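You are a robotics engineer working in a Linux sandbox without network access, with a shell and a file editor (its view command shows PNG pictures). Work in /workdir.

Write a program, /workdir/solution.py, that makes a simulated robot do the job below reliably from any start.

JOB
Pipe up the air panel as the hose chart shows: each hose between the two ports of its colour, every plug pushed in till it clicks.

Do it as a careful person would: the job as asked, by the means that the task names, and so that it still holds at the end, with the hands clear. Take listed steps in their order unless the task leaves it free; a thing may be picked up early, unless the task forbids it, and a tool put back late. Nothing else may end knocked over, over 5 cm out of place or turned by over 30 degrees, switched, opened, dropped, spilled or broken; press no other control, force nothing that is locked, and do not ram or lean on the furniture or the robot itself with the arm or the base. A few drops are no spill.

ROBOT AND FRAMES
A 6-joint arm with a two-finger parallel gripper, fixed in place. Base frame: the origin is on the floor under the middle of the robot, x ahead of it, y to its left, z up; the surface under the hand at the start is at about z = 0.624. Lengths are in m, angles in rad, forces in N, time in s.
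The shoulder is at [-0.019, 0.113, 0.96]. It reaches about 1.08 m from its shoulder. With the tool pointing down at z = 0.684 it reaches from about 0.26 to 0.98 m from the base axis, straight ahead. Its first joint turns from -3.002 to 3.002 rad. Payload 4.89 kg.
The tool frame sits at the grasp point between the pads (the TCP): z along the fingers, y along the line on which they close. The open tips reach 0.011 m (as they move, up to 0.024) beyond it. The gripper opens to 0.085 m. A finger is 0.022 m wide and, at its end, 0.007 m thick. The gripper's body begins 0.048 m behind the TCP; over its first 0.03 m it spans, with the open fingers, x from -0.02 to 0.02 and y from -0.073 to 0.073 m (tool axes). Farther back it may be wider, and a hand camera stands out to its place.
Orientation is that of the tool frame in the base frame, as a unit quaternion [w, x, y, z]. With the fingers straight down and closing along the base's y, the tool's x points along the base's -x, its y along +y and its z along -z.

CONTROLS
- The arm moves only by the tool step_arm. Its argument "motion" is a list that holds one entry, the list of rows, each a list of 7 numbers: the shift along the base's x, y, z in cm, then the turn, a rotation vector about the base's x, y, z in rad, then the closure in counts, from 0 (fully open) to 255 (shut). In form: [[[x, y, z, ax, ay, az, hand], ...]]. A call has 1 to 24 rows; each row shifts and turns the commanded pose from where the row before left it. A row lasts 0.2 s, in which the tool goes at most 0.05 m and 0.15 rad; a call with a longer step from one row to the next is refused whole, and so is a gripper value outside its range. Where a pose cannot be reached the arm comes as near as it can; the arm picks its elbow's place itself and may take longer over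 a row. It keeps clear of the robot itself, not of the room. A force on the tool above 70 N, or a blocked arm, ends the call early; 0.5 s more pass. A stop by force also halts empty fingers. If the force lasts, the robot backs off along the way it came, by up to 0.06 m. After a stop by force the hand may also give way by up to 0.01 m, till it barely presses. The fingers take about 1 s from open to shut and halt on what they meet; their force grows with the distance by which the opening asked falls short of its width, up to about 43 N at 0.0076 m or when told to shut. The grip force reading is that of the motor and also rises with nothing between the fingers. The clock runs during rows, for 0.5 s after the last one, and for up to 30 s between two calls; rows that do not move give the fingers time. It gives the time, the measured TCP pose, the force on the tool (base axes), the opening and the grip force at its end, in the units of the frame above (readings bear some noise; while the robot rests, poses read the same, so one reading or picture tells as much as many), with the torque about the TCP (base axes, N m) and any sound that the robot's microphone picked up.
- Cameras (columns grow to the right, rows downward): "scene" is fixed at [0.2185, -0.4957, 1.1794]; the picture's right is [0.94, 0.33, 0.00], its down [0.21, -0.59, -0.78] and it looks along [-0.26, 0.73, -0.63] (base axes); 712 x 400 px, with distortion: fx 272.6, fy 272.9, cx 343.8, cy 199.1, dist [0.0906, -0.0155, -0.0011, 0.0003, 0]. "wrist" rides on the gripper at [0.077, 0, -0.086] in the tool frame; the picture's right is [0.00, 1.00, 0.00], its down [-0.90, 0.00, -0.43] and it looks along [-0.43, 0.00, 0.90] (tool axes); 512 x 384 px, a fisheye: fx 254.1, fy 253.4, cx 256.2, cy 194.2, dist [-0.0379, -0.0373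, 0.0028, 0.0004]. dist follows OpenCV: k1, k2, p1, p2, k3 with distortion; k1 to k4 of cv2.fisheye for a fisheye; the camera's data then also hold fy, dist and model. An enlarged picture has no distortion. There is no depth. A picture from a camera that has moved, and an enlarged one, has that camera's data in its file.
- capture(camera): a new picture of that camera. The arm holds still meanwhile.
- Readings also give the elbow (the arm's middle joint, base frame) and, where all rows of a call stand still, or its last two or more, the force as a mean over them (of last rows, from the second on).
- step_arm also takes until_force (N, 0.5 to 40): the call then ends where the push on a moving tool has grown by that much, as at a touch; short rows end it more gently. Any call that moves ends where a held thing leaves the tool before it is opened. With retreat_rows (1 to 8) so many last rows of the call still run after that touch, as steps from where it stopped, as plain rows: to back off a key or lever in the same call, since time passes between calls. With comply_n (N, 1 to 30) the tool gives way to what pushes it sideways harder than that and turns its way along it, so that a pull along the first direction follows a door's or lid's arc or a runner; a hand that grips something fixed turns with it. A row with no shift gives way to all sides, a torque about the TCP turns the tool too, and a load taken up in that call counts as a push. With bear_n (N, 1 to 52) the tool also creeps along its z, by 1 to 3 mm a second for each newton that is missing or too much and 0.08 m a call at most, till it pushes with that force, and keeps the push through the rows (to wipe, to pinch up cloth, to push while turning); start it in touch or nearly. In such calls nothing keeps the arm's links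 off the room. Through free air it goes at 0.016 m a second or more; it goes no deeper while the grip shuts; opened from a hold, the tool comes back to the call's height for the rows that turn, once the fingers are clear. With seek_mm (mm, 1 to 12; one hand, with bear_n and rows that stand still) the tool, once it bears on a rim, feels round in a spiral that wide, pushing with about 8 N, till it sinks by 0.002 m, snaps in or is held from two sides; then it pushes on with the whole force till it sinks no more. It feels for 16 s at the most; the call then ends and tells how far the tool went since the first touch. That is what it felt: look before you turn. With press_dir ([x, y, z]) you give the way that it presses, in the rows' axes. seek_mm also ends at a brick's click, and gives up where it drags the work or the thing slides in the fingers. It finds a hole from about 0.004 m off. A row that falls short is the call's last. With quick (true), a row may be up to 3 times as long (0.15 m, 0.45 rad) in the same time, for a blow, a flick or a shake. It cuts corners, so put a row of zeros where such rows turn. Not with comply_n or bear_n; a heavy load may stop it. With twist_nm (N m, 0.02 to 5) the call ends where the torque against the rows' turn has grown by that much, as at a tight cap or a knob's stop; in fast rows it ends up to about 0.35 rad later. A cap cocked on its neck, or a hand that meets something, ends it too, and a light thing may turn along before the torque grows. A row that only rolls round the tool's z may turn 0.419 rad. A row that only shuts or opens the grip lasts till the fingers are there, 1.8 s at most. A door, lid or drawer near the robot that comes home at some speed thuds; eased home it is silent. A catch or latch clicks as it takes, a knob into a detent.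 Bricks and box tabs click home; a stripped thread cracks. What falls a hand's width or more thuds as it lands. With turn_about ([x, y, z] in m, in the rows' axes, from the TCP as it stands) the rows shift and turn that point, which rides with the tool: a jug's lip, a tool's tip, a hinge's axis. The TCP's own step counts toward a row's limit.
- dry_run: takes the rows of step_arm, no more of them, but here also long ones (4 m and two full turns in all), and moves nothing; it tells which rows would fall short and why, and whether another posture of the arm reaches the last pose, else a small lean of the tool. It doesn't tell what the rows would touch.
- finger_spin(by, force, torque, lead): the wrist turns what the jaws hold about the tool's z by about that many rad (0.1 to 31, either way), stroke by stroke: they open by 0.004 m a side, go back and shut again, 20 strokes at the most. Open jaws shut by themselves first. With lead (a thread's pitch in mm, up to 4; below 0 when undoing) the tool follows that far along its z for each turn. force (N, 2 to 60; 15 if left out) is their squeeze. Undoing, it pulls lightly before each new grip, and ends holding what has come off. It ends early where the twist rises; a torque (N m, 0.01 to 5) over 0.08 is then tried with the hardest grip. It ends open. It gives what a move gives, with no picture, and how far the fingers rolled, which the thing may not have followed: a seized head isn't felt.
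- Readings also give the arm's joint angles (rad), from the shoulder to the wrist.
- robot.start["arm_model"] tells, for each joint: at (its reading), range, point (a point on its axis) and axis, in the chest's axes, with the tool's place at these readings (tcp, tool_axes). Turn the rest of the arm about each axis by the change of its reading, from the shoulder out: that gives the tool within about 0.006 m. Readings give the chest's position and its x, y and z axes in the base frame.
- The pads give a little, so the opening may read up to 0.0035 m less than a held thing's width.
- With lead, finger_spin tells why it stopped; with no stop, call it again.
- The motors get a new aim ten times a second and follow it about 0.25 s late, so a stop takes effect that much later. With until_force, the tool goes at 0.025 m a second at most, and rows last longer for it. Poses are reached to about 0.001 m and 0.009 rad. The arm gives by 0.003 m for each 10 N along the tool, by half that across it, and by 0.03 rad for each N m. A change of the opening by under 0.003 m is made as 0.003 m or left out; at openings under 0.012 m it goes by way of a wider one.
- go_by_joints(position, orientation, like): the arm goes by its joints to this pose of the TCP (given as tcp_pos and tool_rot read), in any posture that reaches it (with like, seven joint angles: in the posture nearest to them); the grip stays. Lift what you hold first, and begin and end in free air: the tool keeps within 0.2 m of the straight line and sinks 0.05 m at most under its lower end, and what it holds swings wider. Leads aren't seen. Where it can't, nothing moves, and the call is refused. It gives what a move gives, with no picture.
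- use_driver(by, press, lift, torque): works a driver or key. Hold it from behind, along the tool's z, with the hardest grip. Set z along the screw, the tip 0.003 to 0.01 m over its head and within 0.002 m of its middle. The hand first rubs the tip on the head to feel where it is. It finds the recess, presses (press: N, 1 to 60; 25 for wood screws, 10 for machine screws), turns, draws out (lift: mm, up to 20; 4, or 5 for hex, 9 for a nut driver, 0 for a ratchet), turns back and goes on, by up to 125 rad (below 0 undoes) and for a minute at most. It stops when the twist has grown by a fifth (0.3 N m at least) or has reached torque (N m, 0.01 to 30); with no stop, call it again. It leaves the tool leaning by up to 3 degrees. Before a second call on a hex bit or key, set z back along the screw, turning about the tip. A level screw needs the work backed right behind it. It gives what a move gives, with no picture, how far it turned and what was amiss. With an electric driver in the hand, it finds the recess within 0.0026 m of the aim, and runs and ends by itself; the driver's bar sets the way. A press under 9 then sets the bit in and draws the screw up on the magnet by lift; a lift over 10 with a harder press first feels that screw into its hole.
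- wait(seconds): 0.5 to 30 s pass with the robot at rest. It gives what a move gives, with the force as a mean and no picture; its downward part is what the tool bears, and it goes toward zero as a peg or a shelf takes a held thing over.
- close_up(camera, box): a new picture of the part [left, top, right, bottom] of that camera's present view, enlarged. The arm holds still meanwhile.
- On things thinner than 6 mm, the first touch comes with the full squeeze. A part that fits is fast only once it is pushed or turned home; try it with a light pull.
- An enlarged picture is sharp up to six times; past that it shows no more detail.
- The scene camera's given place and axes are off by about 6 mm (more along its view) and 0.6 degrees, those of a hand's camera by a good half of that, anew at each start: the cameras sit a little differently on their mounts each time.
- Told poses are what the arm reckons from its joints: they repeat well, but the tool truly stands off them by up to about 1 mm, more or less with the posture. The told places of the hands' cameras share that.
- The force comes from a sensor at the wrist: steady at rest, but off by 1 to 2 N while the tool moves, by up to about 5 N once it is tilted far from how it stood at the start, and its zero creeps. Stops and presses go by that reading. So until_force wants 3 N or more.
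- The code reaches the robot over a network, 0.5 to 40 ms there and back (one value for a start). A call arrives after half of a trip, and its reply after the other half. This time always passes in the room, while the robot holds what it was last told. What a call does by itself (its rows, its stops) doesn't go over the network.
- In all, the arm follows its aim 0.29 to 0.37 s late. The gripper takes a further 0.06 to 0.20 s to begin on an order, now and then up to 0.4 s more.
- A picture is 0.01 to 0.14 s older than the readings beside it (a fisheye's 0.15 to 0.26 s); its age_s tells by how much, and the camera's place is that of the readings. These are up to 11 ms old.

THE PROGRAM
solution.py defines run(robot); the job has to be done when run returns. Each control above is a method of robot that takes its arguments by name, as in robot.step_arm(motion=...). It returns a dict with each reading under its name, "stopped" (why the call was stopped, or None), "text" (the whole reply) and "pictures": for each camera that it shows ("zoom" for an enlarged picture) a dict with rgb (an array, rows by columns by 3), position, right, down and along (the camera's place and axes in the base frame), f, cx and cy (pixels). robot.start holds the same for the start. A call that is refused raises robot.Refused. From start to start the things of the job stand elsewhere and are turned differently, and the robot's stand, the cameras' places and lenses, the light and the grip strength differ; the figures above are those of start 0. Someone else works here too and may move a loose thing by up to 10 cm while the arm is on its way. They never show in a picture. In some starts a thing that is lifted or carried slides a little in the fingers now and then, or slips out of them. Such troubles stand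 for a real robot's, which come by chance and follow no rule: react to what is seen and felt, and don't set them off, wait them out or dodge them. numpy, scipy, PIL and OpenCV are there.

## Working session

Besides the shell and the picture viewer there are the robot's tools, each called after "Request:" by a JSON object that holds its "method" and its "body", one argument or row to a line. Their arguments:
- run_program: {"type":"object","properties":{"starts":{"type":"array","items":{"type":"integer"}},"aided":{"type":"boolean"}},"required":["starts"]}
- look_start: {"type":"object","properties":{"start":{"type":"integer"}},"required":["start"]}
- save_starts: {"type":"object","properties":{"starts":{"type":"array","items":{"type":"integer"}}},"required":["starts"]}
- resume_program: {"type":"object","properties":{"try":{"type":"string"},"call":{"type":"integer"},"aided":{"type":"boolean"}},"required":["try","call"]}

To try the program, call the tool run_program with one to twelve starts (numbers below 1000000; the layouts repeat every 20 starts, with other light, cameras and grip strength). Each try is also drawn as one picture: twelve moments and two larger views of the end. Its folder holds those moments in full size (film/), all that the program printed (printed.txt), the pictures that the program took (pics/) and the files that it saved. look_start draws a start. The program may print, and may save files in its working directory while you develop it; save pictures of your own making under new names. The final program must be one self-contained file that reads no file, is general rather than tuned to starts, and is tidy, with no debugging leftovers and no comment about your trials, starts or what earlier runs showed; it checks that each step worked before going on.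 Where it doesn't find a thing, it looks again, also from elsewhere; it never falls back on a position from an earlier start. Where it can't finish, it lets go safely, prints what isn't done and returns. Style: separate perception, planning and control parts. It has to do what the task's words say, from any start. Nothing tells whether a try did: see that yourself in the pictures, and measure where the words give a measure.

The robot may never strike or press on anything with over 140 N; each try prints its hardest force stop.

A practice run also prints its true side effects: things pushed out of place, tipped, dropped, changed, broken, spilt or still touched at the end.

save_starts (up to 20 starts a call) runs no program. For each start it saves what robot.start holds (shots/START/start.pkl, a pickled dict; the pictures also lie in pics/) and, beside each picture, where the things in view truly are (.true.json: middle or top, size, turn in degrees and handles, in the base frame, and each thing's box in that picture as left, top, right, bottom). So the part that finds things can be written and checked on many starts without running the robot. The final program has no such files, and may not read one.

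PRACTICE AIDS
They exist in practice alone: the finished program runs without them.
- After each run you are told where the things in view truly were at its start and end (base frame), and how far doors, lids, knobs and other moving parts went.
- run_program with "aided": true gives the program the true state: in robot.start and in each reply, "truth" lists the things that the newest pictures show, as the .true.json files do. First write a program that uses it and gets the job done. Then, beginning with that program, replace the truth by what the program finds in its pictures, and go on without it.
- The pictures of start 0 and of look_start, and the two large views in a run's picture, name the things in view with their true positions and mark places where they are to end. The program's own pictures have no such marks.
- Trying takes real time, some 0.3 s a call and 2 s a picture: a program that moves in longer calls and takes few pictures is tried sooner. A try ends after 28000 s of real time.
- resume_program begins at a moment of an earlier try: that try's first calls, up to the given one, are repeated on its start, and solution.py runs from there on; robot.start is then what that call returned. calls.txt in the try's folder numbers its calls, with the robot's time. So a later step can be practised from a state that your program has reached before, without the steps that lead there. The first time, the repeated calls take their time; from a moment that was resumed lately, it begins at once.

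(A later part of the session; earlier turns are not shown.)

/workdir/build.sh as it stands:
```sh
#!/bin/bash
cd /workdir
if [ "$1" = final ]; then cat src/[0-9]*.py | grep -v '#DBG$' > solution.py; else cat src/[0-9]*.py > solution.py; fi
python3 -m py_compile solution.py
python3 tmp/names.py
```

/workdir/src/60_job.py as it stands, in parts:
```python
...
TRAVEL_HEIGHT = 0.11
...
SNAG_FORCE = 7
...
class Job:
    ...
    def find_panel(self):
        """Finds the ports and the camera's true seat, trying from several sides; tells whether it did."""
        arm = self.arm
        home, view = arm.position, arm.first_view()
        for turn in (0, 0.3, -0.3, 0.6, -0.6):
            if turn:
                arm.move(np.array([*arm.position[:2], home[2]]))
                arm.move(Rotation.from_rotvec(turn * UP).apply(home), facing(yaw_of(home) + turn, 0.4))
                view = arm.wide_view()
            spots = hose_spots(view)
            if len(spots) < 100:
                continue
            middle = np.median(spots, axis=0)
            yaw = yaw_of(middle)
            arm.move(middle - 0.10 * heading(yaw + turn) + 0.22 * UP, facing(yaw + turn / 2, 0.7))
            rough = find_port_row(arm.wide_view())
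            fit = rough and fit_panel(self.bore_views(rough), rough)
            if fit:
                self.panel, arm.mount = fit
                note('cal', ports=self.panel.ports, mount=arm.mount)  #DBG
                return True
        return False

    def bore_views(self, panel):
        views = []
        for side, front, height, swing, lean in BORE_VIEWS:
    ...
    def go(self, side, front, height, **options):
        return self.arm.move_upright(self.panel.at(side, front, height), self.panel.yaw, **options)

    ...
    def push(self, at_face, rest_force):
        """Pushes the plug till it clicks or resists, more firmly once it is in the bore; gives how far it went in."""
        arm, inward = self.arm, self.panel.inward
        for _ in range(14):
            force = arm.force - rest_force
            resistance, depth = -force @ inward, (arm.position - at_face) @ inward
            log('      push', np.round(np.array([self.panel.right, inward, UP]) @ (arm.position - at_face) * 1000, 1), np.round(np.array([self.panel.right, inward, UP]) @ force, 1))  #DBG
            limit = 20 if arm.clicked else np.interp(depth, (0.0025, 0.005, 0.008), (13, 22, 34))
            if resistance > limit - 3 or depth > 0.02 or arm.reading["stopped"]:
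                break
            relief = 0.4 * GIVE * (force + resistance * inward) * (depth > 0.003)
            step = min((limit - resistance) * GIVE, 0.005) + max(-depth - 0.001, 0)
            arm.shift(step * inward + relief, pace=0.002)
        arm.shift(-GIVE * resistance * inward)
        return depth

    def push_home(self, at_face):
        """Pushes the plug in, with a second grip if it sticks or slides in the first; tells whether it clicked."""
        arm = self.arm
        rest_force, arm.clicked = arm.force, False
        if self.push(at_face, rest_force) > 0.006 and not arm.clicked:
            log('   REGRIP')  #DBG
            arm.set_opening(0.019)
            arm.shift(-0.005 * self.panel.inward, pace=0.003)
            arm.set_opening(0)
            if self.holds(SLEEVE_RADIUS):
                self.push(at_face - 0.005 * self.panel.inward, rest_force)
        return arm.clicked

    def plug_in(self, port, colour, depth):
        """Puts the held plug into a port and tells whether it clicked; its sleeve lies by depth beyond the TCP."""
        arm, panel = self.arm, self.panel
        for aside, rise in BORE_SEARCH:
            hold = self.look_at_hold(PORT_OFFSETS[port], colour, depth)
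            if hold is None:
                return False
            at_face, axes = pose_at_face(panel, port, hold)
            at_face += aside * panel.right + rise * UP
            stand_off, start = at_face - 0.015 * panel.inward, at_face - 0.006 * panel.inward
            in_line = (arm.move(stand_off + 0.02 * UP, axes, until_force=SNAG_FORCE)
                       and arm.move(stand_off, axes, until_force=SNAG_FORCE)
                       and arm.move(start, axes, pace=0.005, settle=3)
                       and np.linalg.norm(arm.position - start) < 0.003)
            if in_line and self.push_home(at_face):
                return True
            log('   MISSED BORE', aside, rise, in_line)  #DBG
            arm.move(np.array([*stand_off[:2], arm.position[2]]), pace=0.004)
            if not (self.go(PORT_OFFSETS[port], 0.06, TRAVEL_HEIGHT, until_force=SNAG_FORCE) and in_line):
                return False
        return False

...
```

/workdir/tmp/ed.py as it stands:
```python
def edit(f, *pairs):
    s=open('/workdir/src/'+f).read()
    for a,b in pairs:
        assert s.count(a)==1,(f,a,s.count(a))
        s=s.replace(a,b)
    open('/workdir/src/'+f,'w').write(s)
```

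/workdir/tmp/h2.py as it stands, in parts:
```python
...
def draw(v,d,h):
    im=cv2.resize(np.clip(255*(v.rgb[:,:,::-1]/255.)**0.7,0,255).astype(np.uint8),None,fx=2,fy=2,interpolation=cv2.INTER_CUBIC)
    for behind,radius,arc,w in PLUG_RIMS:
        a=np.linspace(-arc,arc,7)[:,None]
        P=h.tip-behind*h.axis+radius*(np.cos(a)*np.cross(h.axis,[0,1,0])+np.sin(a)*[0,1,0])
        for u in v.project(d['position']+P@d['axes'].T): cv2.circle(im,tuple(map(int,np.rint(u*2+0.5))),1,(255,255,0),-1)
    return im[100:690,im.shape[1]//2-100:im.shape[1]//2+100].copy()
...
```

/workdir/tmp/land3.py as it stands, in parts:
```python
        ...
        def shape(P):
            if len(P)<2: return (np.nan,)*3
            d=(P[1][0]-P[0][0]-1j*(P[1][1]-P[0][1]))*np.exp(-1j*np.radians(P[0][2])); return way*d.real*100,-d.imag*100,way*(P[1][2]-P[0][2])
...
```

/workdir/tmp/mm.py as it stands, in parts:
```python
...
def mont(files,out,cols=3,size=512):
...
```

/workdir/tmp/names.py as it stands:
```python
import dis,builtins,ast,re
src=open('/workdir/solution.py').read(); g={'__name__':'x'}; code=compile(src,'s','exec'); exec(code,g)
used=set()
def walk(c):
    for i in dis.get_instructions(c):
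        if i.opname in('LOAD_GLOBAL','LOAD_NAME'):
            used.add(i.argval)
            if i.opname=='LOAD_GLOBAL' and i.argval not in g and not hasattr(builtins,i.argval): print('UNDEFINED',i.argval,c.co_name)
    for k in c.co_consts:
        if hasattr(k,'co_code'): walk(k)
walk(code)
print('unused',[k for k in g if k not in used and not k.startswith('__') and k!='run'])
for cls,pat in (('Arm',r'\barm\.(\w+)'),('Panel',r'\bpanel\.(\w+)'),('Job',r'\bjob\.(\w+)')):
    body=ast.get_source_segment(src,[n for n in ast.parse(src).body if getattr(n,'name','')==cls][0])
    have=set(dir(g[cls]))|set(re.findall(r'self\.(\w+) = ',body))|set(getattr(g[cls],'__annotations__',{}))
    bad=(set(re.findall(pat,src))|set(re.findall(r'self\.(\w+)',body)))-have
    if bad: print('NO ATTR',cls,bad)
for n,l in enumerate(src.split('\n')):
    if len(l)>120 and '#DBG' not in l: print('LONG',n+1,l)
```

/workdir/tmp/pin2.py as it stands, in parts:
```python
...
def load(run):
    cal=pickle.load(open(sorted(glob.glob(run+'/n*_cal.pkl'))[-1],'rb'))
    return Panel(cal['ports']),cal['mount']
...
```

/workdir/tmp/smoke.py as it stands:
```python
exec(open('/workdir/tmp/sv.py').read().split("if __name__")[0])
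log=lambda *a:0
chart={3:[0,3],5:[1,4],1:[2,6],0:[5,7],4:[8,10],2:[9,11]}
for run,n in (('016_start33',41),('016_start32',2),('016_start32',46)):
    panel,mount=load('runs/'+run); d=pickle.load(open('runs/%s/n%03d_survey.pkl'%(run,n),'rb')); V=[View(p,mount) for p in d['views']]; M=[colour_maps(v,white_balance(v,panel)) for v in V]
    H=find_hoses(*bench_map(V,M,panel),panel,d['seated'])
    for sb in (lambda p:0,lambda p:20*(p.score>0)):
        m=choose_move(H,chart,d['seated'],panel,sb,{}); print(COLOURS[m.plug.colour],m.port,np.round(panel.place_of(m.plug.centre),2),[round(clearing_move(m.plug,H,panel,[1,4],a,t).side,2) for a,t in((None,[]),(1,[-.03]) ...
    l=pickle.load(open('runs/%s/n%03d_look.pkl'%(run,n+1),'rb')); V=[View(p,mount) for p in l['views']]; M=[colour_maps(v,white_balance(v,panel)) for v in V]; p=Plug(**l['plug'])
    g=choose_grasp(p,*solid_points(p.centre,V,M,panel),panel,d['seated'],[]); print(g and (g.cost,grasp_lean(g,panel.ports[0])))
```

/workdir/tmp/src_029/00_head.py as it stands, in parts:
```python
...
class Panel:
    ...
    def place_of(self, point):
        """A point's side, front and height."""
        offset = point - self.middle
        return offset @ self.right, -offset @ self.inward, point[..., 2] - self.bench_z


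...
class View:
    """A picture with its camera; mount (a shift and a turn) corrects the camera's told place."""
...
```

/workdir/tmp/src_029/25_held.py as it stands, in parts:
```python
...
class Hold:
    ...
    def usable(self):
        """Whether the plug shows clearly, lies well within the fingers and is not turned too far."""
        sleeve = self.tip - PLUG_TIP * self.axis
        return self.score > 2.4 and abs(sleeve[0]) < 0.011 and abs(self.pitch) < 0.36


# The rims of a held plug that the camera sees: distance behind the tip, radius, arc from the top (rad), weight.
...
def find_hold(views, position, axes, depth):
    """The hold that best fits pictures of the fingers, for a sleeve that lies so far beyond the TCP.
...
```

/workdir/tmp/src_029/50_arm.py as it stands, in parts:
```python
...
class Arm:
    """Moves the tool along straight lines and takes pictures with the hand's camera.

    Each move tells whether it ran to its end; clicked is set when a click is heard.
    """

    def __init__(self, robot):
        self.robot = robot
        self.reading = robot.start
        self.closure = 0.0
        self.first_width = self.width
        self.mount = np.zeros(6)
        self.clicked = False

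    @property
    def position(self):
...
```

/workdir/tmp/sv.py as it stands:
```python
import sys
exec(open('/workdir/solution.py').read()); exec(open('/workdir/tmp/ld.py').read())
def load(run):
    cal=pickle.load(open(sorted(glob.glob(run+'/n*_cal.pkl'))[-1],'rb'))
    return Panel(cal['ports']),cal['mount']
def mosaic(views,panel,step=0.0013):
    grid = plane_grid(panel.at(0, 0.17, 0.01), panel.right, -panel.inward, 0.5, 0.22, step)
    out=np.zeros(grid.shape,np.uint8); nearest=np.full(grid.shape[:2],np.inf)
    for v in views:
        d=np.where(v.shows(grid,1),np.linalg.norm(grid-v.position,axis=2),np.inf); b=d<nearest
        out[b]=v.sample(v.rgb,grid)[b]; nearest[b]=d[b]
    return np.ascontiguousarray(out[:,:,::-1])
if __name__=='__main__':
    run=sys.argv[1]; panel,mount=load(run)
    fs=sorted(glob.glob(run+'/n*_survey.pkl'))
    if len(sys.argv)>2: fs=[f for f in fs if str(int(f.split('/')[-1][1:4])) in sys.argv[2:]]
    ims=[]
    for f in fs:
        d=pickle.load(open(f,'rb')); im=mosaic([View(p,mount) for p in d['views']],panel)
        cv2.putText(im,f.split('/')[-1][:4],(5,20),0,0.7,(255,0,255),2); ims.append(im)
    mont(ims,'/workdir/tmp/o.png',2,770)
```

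```bash
cd /workdir && awk '/^survey 4 /,/^survey 1[0-9] /' runs/033_start123/log.txt | cut -c1-150 | head -32
python3 - <<'EOF'
import cv2,numpy as np,pickle
fs=['/workdir/runs/032_start123/pics/%03d_zoom.png'%n for n in (90,113,115,126,128)]
cv2.imwrite('/workdir/tmp/o3.png',np.hstack([cv2.resize(cv2.imread(f),(320,320),interpolation=cv2.INTER_AREA) for f in fs]))
print(pickle.load(open('/workdir/runs/033_start123/n001_cal.pkl','rb'))['ports'][[8,10]])
EOF
cat > solution.py <<'EOF'
def run(robot):
    print({k: v for k, v in robot.start.items() if k in ("clock", "tcp_pos", "tool_rot", "ft_force", "mean force", "width", "stopped", "heard", "wrist_torque")})
EOF
```

```text
survey 4 yel(-0.333 0.090 29 1.30) yel(-0.278 0.058 29 1.18) blu(-0.237 0.115 12 1.15) blu(-0.174 0.099 12 0.97) gre(-0.025 0.029 35 1.34) gre(-0.077 
   plan 2.8  redR>10(0.09,0.3) greenR>11(0.05,0.9) yellowR>7(-0.06,-0.0) blueR>6(-0.11,0.1) blackR>3(-0.28,-0.0) orangeR>4(-0.24,2.9) {'blue': ['yello
STEP red to 10 0.09 from [0.19  0.121 0.007] 120.8
   look 5
   plug h 7.0 pitch -0.1 score 1.41 r 7 open 26.0 side 0.0 swerve 0 cost 0.0
   touch at [-0.5  0.4 -1.5] height 23.5 w 0.026 [-1.  -0.2  4.5]
   shut 0.0136 height 24.1 [-0.35  0.21  3.63]
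   expect [-1.6  0.2 17.1]
   held 6 0.0133 [-1.   0.  17.1] pitch 1 margin 0.39 score 3.2
   colour 1.0
      push [ 0.7 -6.9 -0.1] [0. 0. 0.]
      push [-0.2  2.7  0.1] [-1.6 -2.3 -0. ]
      push [-0.3  4.7 -0.1] [-1.6 -7.4  1.2]
      push [-0.1  7.8  0.1] [ -2.4 -10.7   3.7]
      push [-0.3  9.6  0.2] [ -0.6 -19.3   5.1]
      heard snap 200.0
      push [-0.2 13.7  0.3] [  0.2 -19.8   2.4]
survey 7 yel(-0.333 0.090 29 1.29) yel(-0.278 0.058 29 1.15) blu(-0.237 0.115 12 1.14) blu(-0.174 0.098 12 0.98) gre(-0.024 0.029 35 1.39) gre(-0.075 
STEP red to 8 None from [0.082 0.103 0.007] 217.8
   look 8
   plug h 7.0 pitch -0.7 score 1.36 r 7 open 26.0 side 0.0 swerve 0 cost 0.0
      stop stopped in row 8: the force on the tool changed by as much as was aske 237.5 [-0.2 -0.1  0.6] z 0.634
   touch at [-0.2  0.3 -1.4] height 23.6 w 0.0264 [-0.2 -0.1  0.6]
   shut 0.0133 height 24.7 [ 0.66 -0.39 -0.17]
   expect [-1.9 -0.3 17.7]
   held 9 0.0133 [-1.2 -0.  17.7] pitch -1 margin 0.30 score 3.2
   colour 1.0
      push [ 0.8 -6.1  0.7] [0. 0. 0.]
      push [-0.2  2.7  0.1] [-0.9 -2.8  0.1]
      push [-0.2  4.3  0. ] [-1.7 -6.9  1.6]
      push [-0.2  7.3  0.3] [ -2.3 -10.8   2.1]
      push [-0.3  9.1  0.4] [ -1.6 -19.8   3.5]
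[[0.61283975 0.49151661 0.65580591]
 [0.69582936 0.41931741 0.65580591]]
```

View /workdir/tmp/o3.png

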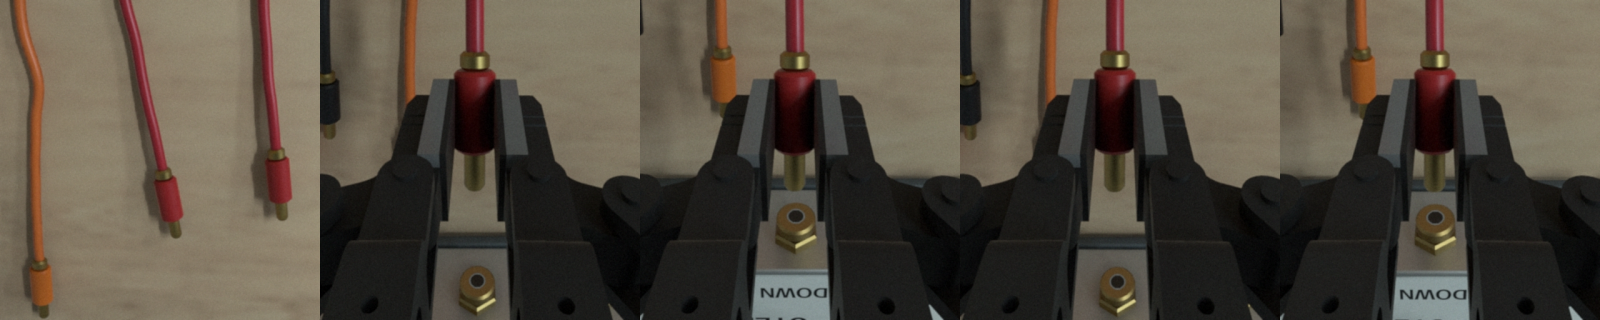

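Request:
{"method": "resume_program", "body": {
  "try": "032_start123",
  "call": 113
}}

```text
start 123: the program ran to its end; ended at 224 s after 0 calls; force stops 1, the hardest at 70 N; side effects: wj red hose b is still touched; picture: runs/034_start123/film.png
truly, at the start (base frame, m): yellow hose middle [0.201, 0.594, 0.614]; yellow plug middle [0.213, 0.726, 0.617], turned -11.0 degrees; yellow plug middle [0.275, 0.714, 0.617], turned -11.0 degrees; blue hose middle [0.239, 0.511, 0.614]; blue plug middle [0.271, 0.644, 0.617], turned -27.0 degrees; blue plug middle [0.328, 0.615, 0.617], turned -27.0 degrees; green hose middle [0.352, 0.45, 0.616]; green plug middle [0.413, 0.576, 0.617], turned -39.0 degrees; green plug middle [0.455, 0.532, 0.617], turned -35.0 degrees; black hose middle [0.396, 0.39, 0.616]; black plug middle [0.482, 0.491, 0.618], turned -57.0 degrees; black plug middle [0.528, 0.444, 0.617], turned -56.0 degrees; red hose middle [0.493, 0.258, 0.614]; red plug middle [0.531, 0.39, 0.617], turned -29.0 degrees; red plug middle [0.587, 0.358, 0.617], turned -29.0 degrees; orange hose middle [0.621, 0.232, 0.614]
truly, at the end (base frame, m): yellow hose middle [0.201, 0.594, 0.614]; yellow plug middle [0.213, 0.726, 0.617], turned -11.0 degrees; yellow plug middle [0.275, 0.714, 0.617], turned -11.0 degrees; blue hose middle [0.239, 0.511, 0.614]; blue plug middle [0.271, 0.644, 0.617], turned -27.0 degrees; blue plug middle [0.328, 0.615, 0.617], turned -27.0 degrees; green hose middle [0.444, 0.442, 0.614]; green plug middle [0.42, 0.577, 0.617], turned -3.0 degrees; green plug middle [0.483, 0.573, 0.617], turned -4.0 degrees; black hose middle [0.625, 0.175, 0.616]; black plug middle [0.698, 0.292, 0.617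], turned -47.0 degrees; black plug middle [0.762, 0.221, 0.617], turned -60.0 degrees; red hose middle [0.569, 0.307, 0.626]; red plug middle [0.517, 0.447, 0.617], turned 1.0 degrees; red plug middle [0.687, 0.41, 0.656], turned -41.0 degrees; orange hose middle [0.621, 0.231, 0.614]
{'stopped': 'stopped in row 2: the force on the tool passed its limit at 70 N (the readings are from after the stop); the commanded pose is now the measured one', 'clock': 224.2, 'tcp_pos': [0.689, 0.4115, 0.6757], 'tool_rot': [-0.139, -0.412, 0.898, -0.066], 'ft_force': [-5.9, -3.7, 7.5], 'wrist_torque': [0.51, -0.78, 0.09], 'width': 0.0133}
```

```bash
cd /workdir && ./build.sh && cat tmp/h2.py | head -30; cat > tmp/h4.py <<'EOF'
exec(open('/workdir/tmp/h2.py').read().split("if __name__=='__main__':\n  R")[0])
panel,mount=load('runs/033_start123')
d0=pickle.load(open('runs/033_start123/n006_held.pkl','rb'))
def cam(p): return np.array(p['position']),np.array([p[k] for k in ('right','down','along')]).T
P0,A0=cam(d0['views'][-1])
R=[]
for pics in (d0['views'],[pic('runs/032_start123/pics/%03d_zoom'%n) for n in (113,115)],[pic('runs/032_start123/pics/%03d_zoom'%n) for n in (126,128)]):
    P,A=cam(pics[-1]); T=A@A0.T
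    d=dict(d0,position=P+T@(d0['position']-P0),axes=T@d0['axes'])
    vs=[View(p,mount) for p in pics]
    for depth in (0.016,0.0165,0.0171,0.0175,0.018,0.0185):
        h=find_hold(vs,d['position'],d['axes'],depth)
        print(depth,np.round((h.tip-PLUG_TIP*h.axis)*1000,1),np.round(h.tip*1000,1),'pitch %.1f score %.2f margin %.2f'%(np.degrees(h.pitch),h.score,find_hold.margin))
    h=find_hold(vs,d['position'],d['axes'],0.0171)
    R.append(draw(vs[-1],d,h)); R.append(draw(vs[0],dict(d,position=d['position']+vs[0].position-vs[-1].position),h))
mont(R,'tmp/o.png',8,700)
print(Rotation.from_quat(np.roll([-0.139, -0.412, 0.898, -0.066],-1)).as_matrix()[:,2]@panel.inward, panel.place_of(np.array([0.689, 0.4115, 0.6757])))
EOF
python3 tmp/h4.py
```

```text
unused []
exec(open('/workdir/tmp/sv.py').read().split("if __name__")[0])
def draw(v,d,h):
    im=cv2.resize(np.clip(255*(v.rgb[:,:,::-1]/255.)**0.7,0,255).astype(np.uint8),None,fx=2,fy=2,interpolation=cv2.INTER_CUBIC)
    for behind,radius,arc,w in PLUG_RIMS:
        a=np.linspace(-arc,arc,7)[:,None]
        P=h.tip-behind*h.axis+radius*(np.cos(a)*np.cross(h.axis,[0,1,0])+np.sin(a)*[0,1,0])
        for u in v.project(d['position']+P@d['axes'].T): cv2.circle(im,tuple(map(int,np.rint(u*2+0.5))),1,(255,255,0),-1)
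    return im[100:690,im.shape[1]//2-100:im.shape[1]//2+100].copy()
if __name__=='__main__':
  R=[]
  for run in sys.argv[1:]:
    panel,mount=load(run); E=[]
    for f in sorted(glob.glob(run+'/n*_held.pkl')):
        d=pickle.load(open(f,'rb')); v=View(d['views'][0],mount); t=d['truth']
        if not t or d.get('word') in('hose','gripped'): continue
        ax=heading(yaw_of(-d['axes'][:,0]))*np.cos(np.radians(t['tilt']-90))+UP*np.sin(np.radians(t['tilt']-90))
        c=(t['centre']-0.0065*ax-d['position'])@d['axes']; pt=np.arcsin(-(ax@d['axes'])[2]); tip=c+PLUG_TIP*ax@d['axes']
        h=find_hold(v,d['position'],d['axes'],c[2])
        e=np.array([(h.tip-tip)[0]*1000,(h.tip-tip)[2]*1000,np.degrees(h.pitch-pt),h.score]); E.append(e)
        im=draw(v,d,h); cv2.putText(im,'%.1f %.1f %.0f s%.1f'%tuple(e),(2,15),0,0.5,(255,0,255),1); cv2.putText(im,f[14:-9],(2,35),0,0.5,(255,0,255),1); R.append((abs(e[2]),im))
    E=np.array(E); print(run,len(E),'median',np.round(np.median(E,0),1),'mad',np.round(1.5*np.median(np.abs(E-np.median(E,0)),0),1),'bad',(np.abs(E[:,2])>5).sum(),'minscore %.1f'%E[:,3].min())
  R.sort(key=lambda r:-r[0]); mont([r[1] for r in R[:8]+R[len(R)//3::len(R)//12][:8]],'tmp/o.png',8,600)
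0.016 [-0.2  0.  16. ] [-26.2   0.   15.7] pitch 0.7 score 3.21 margin 0.40
0.0165 [-0.6  0.  16.5] [-26.6   0.   16.2] pitch 0.7 score 3.21 margin 0.40
0.0171 [-1.   0.  17.1] [-27.    0.   16.5] pitch 1.4 score 3.22 margin 0.39
0.0175 [-1.4  0.  17.5] [-27.4   0.   16.9] pitch 1.4 score 3.21 margin 0.40
0.018 [-1.8  0.  18. ] [-27.8   0.   17. ] pitch 2.1 score 3.22 margin 0.39
0.0185 [-2.2  0.  18.5] [-28.2   0.   17.2] pitch 2.9 score 3.21 margin 0.37
0.016 [ 2.4  0.  16. ] [-22.8   0.    9.6] pitch 14.3 score 3.11 margin 0.30
0.0165 [ 2.   0.  16.5] [-23.1   0.    9.8] pitch 15.0 score 3.14 margin 0.31
0.0171 [ 1.6  0.  17.1] [-23.5   0.   10.4] pitch 15.0 score 3.16 margin 0.30
0.0175 [ 1.2  0.  17.5] [-23.8   0.   10.4] pitch 15.8 score 3.17 margin 0.30
0.018 [ 0.8  0.  18. ] [-24.1   0.   10.6] pitch 16.5 score 3.18 margin 0.30
0.0185 [ 0.6  0.  18.5] [-24.2   0.   10.8] pitch 17.2 score 3.19 margin 0.33
0.016 [ 2.6  0.  16. ] [-22.3   0.    8.6] pitch 16.5 score 3.07 margin 0.22
0.0165 [ 2.2  0.  16.5] [-22.6   0.    8.8] pitch 17.2 score 3.10 margin 0.28
0.0171 [ 1.8  0.  17.1] [-22.9   0.    9.1] pitch 17.9 score 3.13 margin 0.32
0.0175 [ 1.4  0.  17.5] [-23.2   0.    9.2] pitch 18.6 score 3.16 margin 0.33
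0.018 [ 1.  0. 18.] [-23.5   0.    9.4] pitch 19.3 score 3.18 margin 0.36
0.0185 [ 0.8  0.  18.5] [-23.6   0.    9.6] pitch 20.1 score 3.20 margin 0.33
-0.30405475882108984 (np.float64(0.22997858700738802), np.float64(0.01038035180124679), np.float64(0.06489409221525122))
```

View /workdir/tmp/o.png

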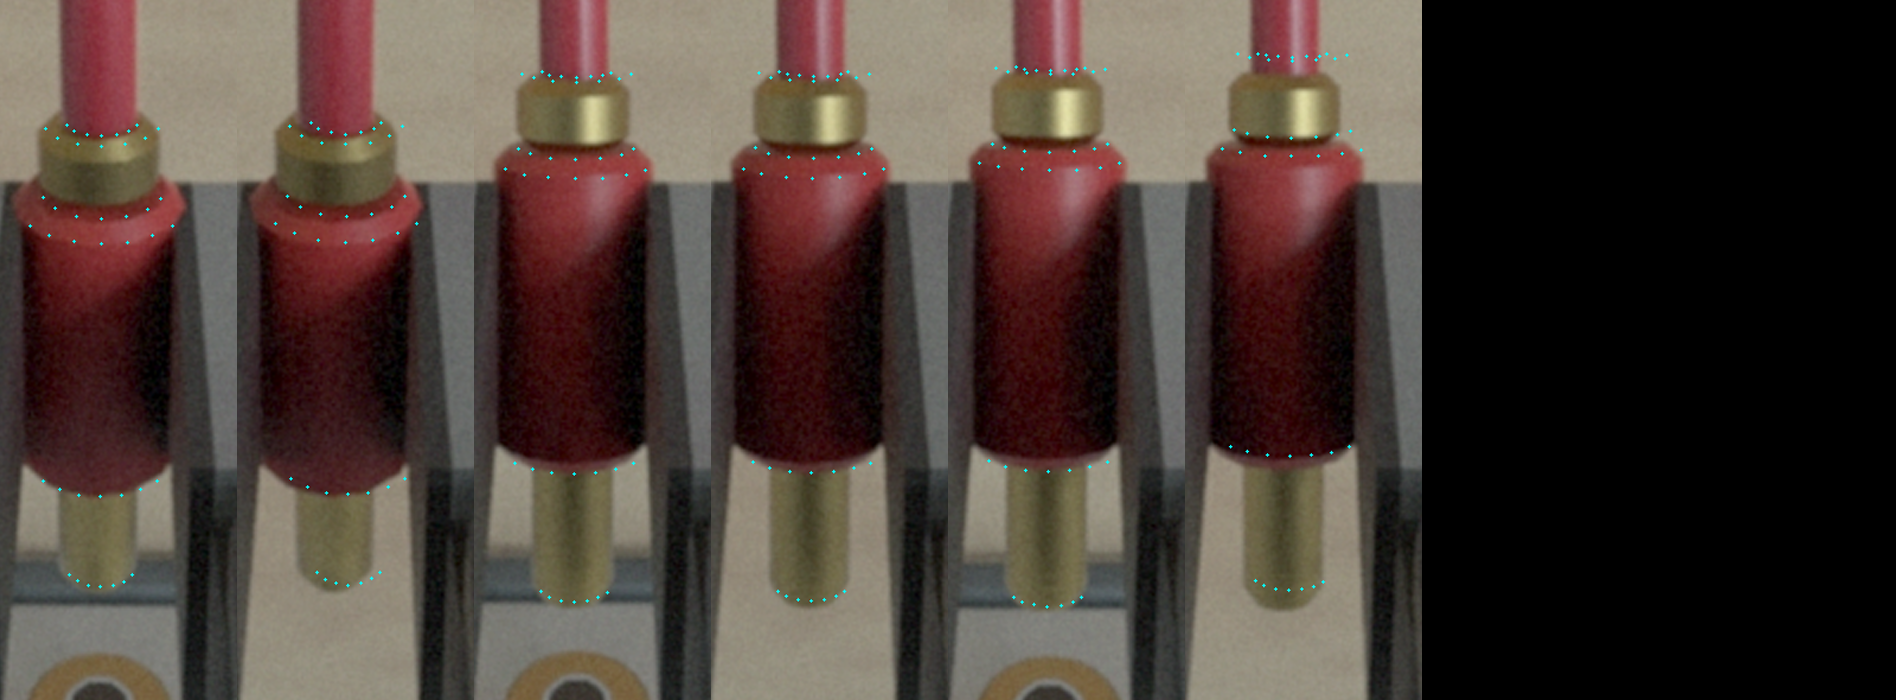

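```bash
cd /workdir && ls runs/034_start123/film runs/034_start123/pics | tail -20; python3 - <<'EOF'
import glob,re,numpy as np,cv2
rows=[]
for r in sorted(glob.glob('runs/0*/log.txt')):
    if int(r[5:8])<17: continue
    for blk in open(r).read().split('STEP')[1:]:
        blk=blk.split('\nsurvey')[0]; port=blk.split()[2]
        for part in blk.split('   held ')[1:]:
            p=float(re.search(r'pitch (\S+)',part)[1])
            F=np.array([[float(x) for x in m.split()] for m in re.findall(r'push \[.*?\] \[(.*?)\]',part)]).reshape(-1,3)
            rows.append((p,port,r[5:-8],F[:,2].max() if len(F) else np.nan,np.hypot(F[:,0],F[:,2]).max() if len(F) else np.nan,'snap' in part))
rows.sort(reverse=True)
for r in rows[:22]+rows[-6:]: print('pitch %.0f port %s %s up %.1f lateral %.1f snap %d'%r)
print(len(rows),np.nanpercentile([r[4] for r in rows],[50,90,99,100]))
f=sorted(glob.glob('runs/034_start123/film/*.png'))[-1]; im=cv2.imread(f); print(im.shape)
h,w=im.shape[:2]; a=cv2.resize(im[int(.3*h):int(.65*h),int(.52*w):int(.76*w)],None,fx=5,fy=5,interpolation=cv2.INTER_CUBIC)
fs=sorted(glob.glob('runs/033_start123/pics/*wrist.png')); b=cv2.imread(fs[-1]); b=cv2.resize(b,(int(b.shape[1]*a.shape[0]/b.shape[0]),a.shape[0]),interpolation=cv2.INTER_CUBIC)
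cv2.imwrite('tmp/o.png',(255*(np.hstack([a,b])/255.)**0.7).astype(np.uint8))
EOF
```

```text
runs/034_start123/film:
00_0s.png
01_14s.png
02_35s.png
03_47s.png
04_58s.png
05_85s.png
06_105s.png
07_117s.png
08_134s.png
09_165s.png
10_201s.png
11_224s.png
pitch 39 port 5 018_start63 up nan lateral nan snap 0
pitch 21 port 7 030_start71 up nan lateral nan snap 0
pitch 21 port 7 018_start70 up nan lateral nan snap 0
pitch 21 port 4 018_start79 up nan lateral nan snap 0
pitch 21 port 4 018_start67 up nan lateral nan snap 0
pitch 20 port 4 018_start67 up 3.5 lateral 3.7 snap 0
pitch 20 port 4 018_start67 up 2.8 lateral 2.8 snap 0
pitch 20 port 4 018_start67 up 0.8 lateral 1.2 snap 0
pitch 19 port 4 018_start67 up 4.3 lateral 4.4 snap 0
pitch 19 port 4 018_start67 up 3.1 lateral 3.2 snap 0
pitch 17 port 4 018_start67 up 3.0 lateral 3.2 snap 0
pitch 12 port 3 029_start1112 up 4.3 lateral 4.3 snap 1
pitch 10 port 3 029_start1075 up 5.9 lateral 6.0 snap 1
pitch 10 port 0 020_start78 up 3.6 lateral 3.9 snap 0
pitch 9 port 8 029_start1112 up 4.5 lateral 4.8 snap 1
pitch 9 port 0 020_start78 up 3.6 lateral 3.6 snap 1
pitch 8 port 9 017_start42 up 4.0 lateral 4.3 snap 1
pitch 7 port 7 029_start1088 up 4.4 lateral 4.4 snap 0
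pitch 7 port 7 029_start1088 up 1.8 lateral 2.7 snap 1
pitch 6 port 6 029_start102 up 5.2 lateral 5.3 snap 1
pitch 6 port 6 018_start67 up 2.4 lateral 2.5 snap 1
pitch 6 port 6 018_start64 up 2.8 lateral 3.3 snap 1
pitch -18 port 6 030_start71 up 1.8 lateral 3.2 snap 1
pitch -18 port 5 030_start69 up 3.5 lateral 3.8 snap 1
pitch -19 port 3 017_start52 up 5.8 lateral 6.4 snap 1
pitch -19 port 3 017_start52 up 3.1 lateral 3.6 snap 0
pitch -19 port 3 017_start52 up 2.1 lateral 3.0 snap 0
pitch -19 port 2 018_start71 up 2.8 lateral 2.9 snap 1
621 [4.39488306 5.57584009 6.84570465 8.1394103 ]
(400, 640, 3)ls: cannot access 'runs/034_start123/pics': No such file or directory
```

View /workdir/tmp/o.png

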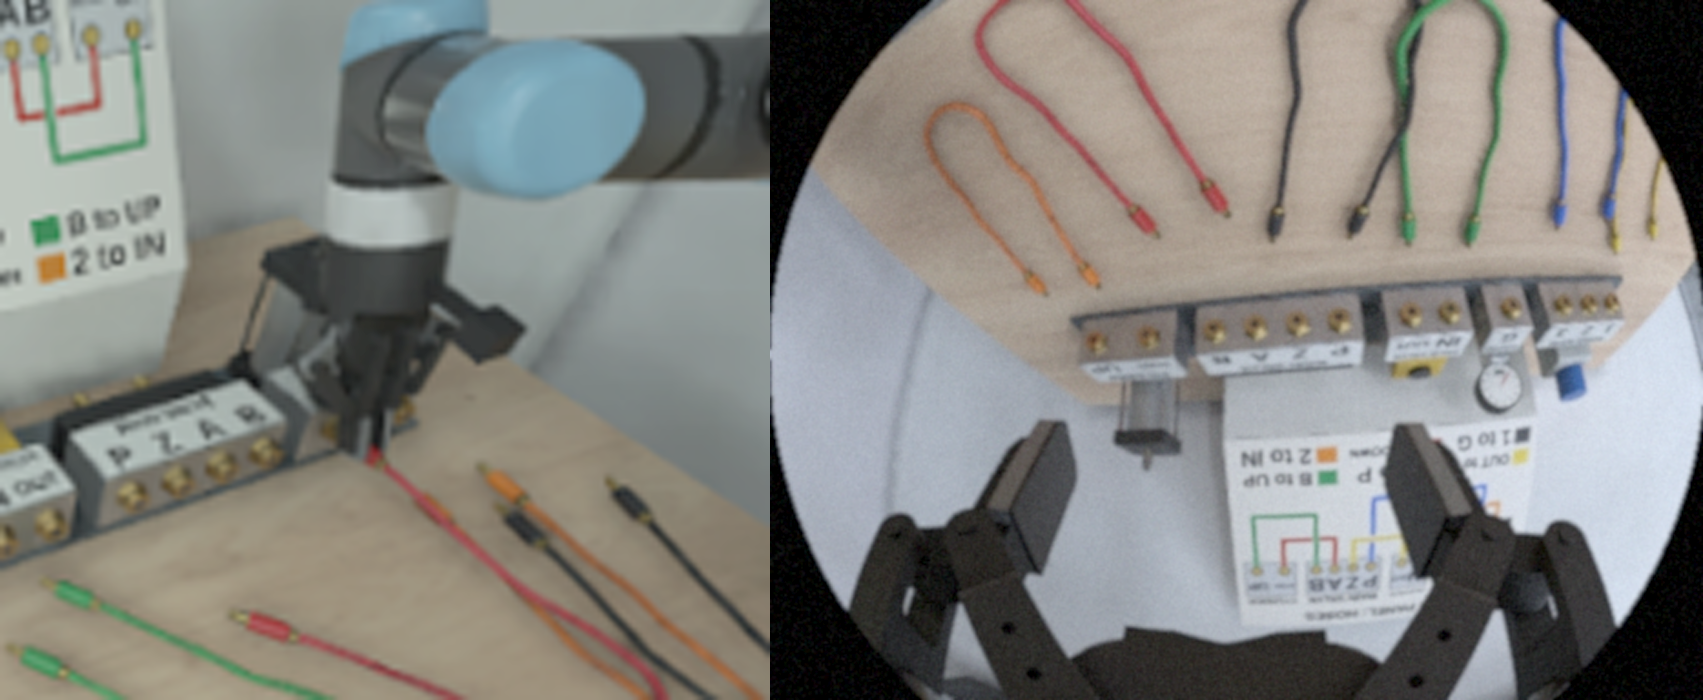

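```bash
cd /workdir && cat > solution.py <<'EOF'
def run(robot):
    print({k: v for k, v in robot.start.items() if k in ("clock", "tcp_pos", "tool_rot", "ft_force", "mean force", "width", "stopped", "heard", "wrist_torque")})
EOF
```

```text
(no output)
```

Request:
{"method": "resume_program", "body": {
  "try": "032_start123",
  "call": 112
}}

```text
start 123: the program ran to its end; ended at 223 s after 0 calls; force stops 0; side effects: wj red hose b is still touched; picture: runs/035_start123/film.png
truly, at the start (base frame, m): yellow hose middle [0.201, 0.594, 0.614]; yellow plug middle [0.213, 0.726, 0.617], turned -11.0 degrees; yellow plug middle [0.275, 0.714, 0.617], turned -11.0 degrees; blue hose middle [0.239, 0.511, 0.614]; blue plug middle [0.271, 0.644, 0.617], turned -27.0 degrees; blue plug middle [0.328, 0.615, 0.617], turned -27.0 degrees; green hose middle [0.352, 0.45, 0.616]; green plug middle [0.413, 0.576, 0.617], turned -39.0 degrees; green plug middle [0.455, 0.532, 0.617], turned -35.0 degrees; black hose middle [0.396, 0.39, 0.616]; black plug middle [0.482, 0.491, 0.618], turned -57.0 degrees; black plug middle [0.528, 0.444, 0.617], turned -56.0 degrees; red hose middle [0.493, 0.258, 0.614]; red plug middle [0.531, 0.39, 0.617], turned -29.0 degrees; red plug middle [0.587, 0.358, 0.617], turned -29.0 degrees; orange hose middle [0.621, 0.232, 0.614]
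truly, at the end (base frame, m): yellow hose middle [0.201, 0.594, 0.614]; yellow plug middle [0.213, 0.726, 0.617], turned -11.0 degrees; yellow plug middle [0.275, 0.714, 0.617], turned -11.0 degrees; blue hose middle [0.239, 0.511, 0.614]; blue plug middle [0.271, 0.644, 0.617], turned -27.0 degrees; blue plug middle [0.328, 0.615, 0.617], turned -27.0 degrees; green hose middle [0.444, 0.442, 0.614]; green plug middle [0.42, 0.577, 0.617], turned -3.0 degrees; green plug middle [0.483, 0.573, 0.617], turned -4.0 degrees; black hose middle [0.625, 0.175, 0.616]; black plug middle [0.698, 0.292, 0.617], turned -47.0 degrees; black plug middle [0.762, 0.221, 0.617], turned -60.0 degrees; red hose middle [0.568, 0.306, 0.624]; red plug middle [0.517, 0.446, 0.617], turned 1.0 degrees; red plug middle [0.687, 0.409, 0.654], turned -39.0 degrees; orange hose middle [0.621, 0.231, 0.614]
{'stopped': None, 'clock': 223.4, 'tcp_pos': [0.6877, 0.41, 0.6739], 'tool_rot': [-0.143, -0.411, 0.898, -0.066], 'ft_force': [-3.5, -5.7, -2.9], 'mean force': [-7.94, -7.77, 2.11], 'wrist_torque': [-0.11, 0.03, 0.07], 'width': 0.0133}
```

Request:
{"method": "resume_program", "body": {
  "try": "032_start123",
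  "call": 111
}}

```text
start 123: the program ran to its end; ended at 222 s after 0 calls; force stops 0; side effects: wj red hose b is still touched; picture: runs/036_start123/film.png
truly, at the start (base frame, m): yellow hose middle [0.201, 0.594, 0.614]; yellow plug middle [0.213, 0.726, 0.617], turned -11.0 degrees; yellow plug middle [0.275, 0.714, 0.617], turned -11.0 degrees; blue hose middle [0.239, 0.511, 0.614]; blue plug middle [0.271, 0.644, 0.617], turned -27.0 degrees; blue plug middle [0.328, 0.615, 0.617], turned -27.0 degrees; green hose middle [0.352, 0.45, 0.616]; green plug middle [0.413, 0.576, 0.617], turned -39.0 degrees; green plug middle [0.455, 0.532, 0.617], turned -35.0 degrees; black hose middle [0.396, 0.39, 0.616]; black plug middle [0.482, 0.491, 0.618], turned -57.0 degrees; black plug middle [0.528, 0.444, 0.617], turned -56.0 degrees; red hose middle [0.493, 0.258, 0.614]; red plug middle [0.531, 0.39, 0.617], turned -29.0 degrees; red plug middle [0.587, 0.358, 0.617], turned -29.0 degrees; orange hose middle [0.621, 0.232, 0.614]
truly, at the end (base frame, m): yellow hose middle [0.201, 0.594, 0.614]; yellow plug middle [0.213, 0.726, 0.617], turned -11.0 degrees; yellow plug middle [0.275, 0.714, 0.617], turned -11.0 degrees; blue hose middle [0.239, 0.511, 0.614]; blue plug middle [0.271, 0.644, 0.617], turned -27.0 degrees; blue plug middle [0.328, 0.615, 0.617], turned -27.0 degrees; green hose middle [0.444, 0.442, 0.614]; green plug middle [0.42, 0.577, 0.617], turned -3.0 degrees; green plug middle [0.483, 0.573, 0.617], turned -4.0 degrees; black hose middle [0.625, 0.175, 0.616]; black plug middle [0.698, 0.292, 0.617], turned -47.0 degrees; black plug middle [0.762, 0.221, 0.617], turned -60.0 degrees; red hose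 middle [0.567, 0.305, 0.624]; red plug middle [0.517, 0.444, 0.617], turned 0.0 degrees; red plug middle [0.686, 0.408, 0.654], turned -40.0 degrees; orange hose middle [0.621, 0.231, 0.614]
{'stopped': None, 'clock': 222.1, 'tcp_pos': [0.6858, 0.4077, 0.6736], 'tool_rot': [-0.15, -0.411, 0.897, -0.065], 'ft_force': [-8.7, -7.4, 4.0], 'mean force': [-8.87, -7.59, 3.92], 'wrist_torque': [-0.1, 0.14, 0.08], 'width': 0.0133}
```

```bash
cd /workdir && ./build.sh final && md5sum solution.py tmp/final_032.py
```

```text
unused []
8e2c1ccd4f2672187f97a78c15645e63  solution.py
8e2c1ccd4f2672187f97a78c15645e63  tmp/final_032.py
```

```bash
cd /workdir && echo "stops right after a push line:"; grep -h -A1 "      push" runs/0{17,18,19,20,29,30,33}_*/log.txt | grep -c "stop "; python3 - <<'EOF'
import glob,re
for r in sorted(glob.glob('runs/0*/log.txt')):
    if int(r[5:8])<17: continue
    for blk in open(r).read().split('STEP')[1:]:
        blk=blk.split('\nsurvey')[0]
        h=re.search(r'   held .* pitch (\S+)',blk)
        if h and float(h[1])>=8: print(r[5:-8],blk.split('from')[0],'on bench',re.search(r'plug h \S+ pitch (\S+)',blk)[1],'held',h[1])
EOF
cp -r src tmp/src_032 && cat > tmp/e.py <<'EOF'
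exec(open('/workdir/tmp/ed.py').read())
edit('25_held.py',('''        """Whether the plug shows clearly, lies well within the fingers and is not turned too far."""
''','''        """Whether the plug shows clearly, lies well within the fingers and is not turned too far.

        A tip that is turned up makes the hand lean toward the panel, where it has little room.
        """
'''),('abs(self.pitch) < 0.36','-0.36 < self.pitch < 0.17'))
edit('50_arm.py',('''    Each move tells whether it ran to its end; clicked is set when a click is heard.
''','''    Each move tells whether it ran to its end; halted is set when one does not, and clicked when a click is heard.
'''),('''        self.clicked = False
''','''        self.clicked = False
        self.halted = False
'''),('''                return False
        return True

    def _still''','''                self.halted = True
                return False
        return True

    def _still'''))
edit('60_job.py',('''depth > 0.02 or arm.reading["stopped"]:''','''depth > 0.02 or arm.halted:'''),
('''        rest_force, arm.clicked = arm.force, False
        if self.push(at_face, rest_force) > 0.006 and not arm.clicked:''','''        rest_force, arm.clicked, arm.halted = arm.force, False, False
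        if self.push(at_face, rest_force) > 0.006 and not (arm.clicked or arm.halted):'''),
('''            if not (self.go(PORT_OFFSETS[port], 0.06, TRAVEL_HEIGHT, until_force=SNAG_FORCE) and in_line):
''','''            self.go(PORT_OFFSETS[port], 0.06, TRAVEL_HEIGHT, until_force=SNAG_FORCE)
            if arm.halted or not in_line:
'''))
EOF
python3 tmp/e.py && diff -r tmp/src_032 src; ./build.sh && python3 tmp/smoke.py 2>&1 | tail -2
```

```text
stops right after a push line:
1
017_start42  green to 9 0.32  on bench 8.3 held 8
018_start67  orange to 4 None  on bench 6.3 held 17
018_start70  yellow to 7 -0.06  on bench -0.5 held 21
018_start79  orange to 4 None  on bench -5.1 held 21
020_start78  black to 0 None  on bench 0.0 held 10
029_start1075  black to 3 -0.28  on bench -0.1 held 10
029_start1112  black to 3 -0.38  on bench 0.6 held 12
029_start1112  red to 8 0.355  on bench 1.7 held 9
030_start71  yellow to 7 None  on bench 19.1 held 21
diff -r tmp/src_032/25_held.py src/25_held.py
16c16,19
<         """Whether the plug shows clearly, lies well within the fingers and is not turned too far."""
---
>         """Whether the plug shows clearly, lies well within the fingers and is not turned too far.
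> 
>         A tip that is turned up makes the hand lean toward the panel, where it has little room.
>         """
18c21
<         return self.score > 2.4 and abs(sleeve[0]) < 0.011 and abs(self.pitch) < 0.36
---
>         return self.score > 2.4 and abs(sleeve[0]) < 0.011 and -0.36 < self.pitch < 0.17
diff -r tmp/src_032/50_arm.py src/50_arm.py
20c20
<     Each move tells whether it ran to its end; clicked is set when a click is heard.
---
>     Each move tells whether it ran to its end; halted is set when one does not, and clicked when a click is heard.
29a30
>         self.halted = False
58a60
>                 self.halted = True
diff -r tmp/src_032/60_job.py src/60_job.py
210c210
<             if resistance > limit - 3 or depth > 0.02 or arm.reading["stopped"]:
---
>             if resistance > limit - 3 or depth > 0.02 or arm.halted:
221,222c221,222
<         rest_force, arm.clicked = arm.force, False
<         if self.push(at_face, rest_force) > 0.006 and not arm.clicked:
---
>         rest_force, arm.clicked, arm.halted = arm.force, False, False
>         if self.push(at_face, rest_force) > 0.006 and not (arm.clicked or arm.halted):
249c249,250
<             if not (self.go(PORT_OFFSETS[port], 0.06, TRAVEL_HEIGHT, until_force=SNAG_FORCE) and in_line):
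---
>             self.go(PORT_OFFSETS[port], 0.06, TRAVEL_HEIGHT, until_force=SNAG_FORCE)
>             if arm.halted or not in_line:
unused []
yellow None [-0.27  0.3   0.  ] [np.float64(0.44), np.float64(-0.11)]
(np.float64(25.40050795730895), np.float64(0.14086952575022943))
```

```bash
cd /workdir && grep -A1 "      push" runs/0{17,18,19,20,29,30,33}_*/log.txt | grep -B3 "stop " | cut -c1-200
```

```text
runs/018_start63/log.txt-   MISSED BORE 0.0 0.0 True
--
runs/018_start63/log.txt:      push [-0.3 -5.9 -0.1] [0. 0. 0.]
runs/018_start63/log.txt-      stop stopped in row 7: the held thing left the tool; the commanded pose is  485.1 [ -8.7  -10.31   3.95] z 0.692
```

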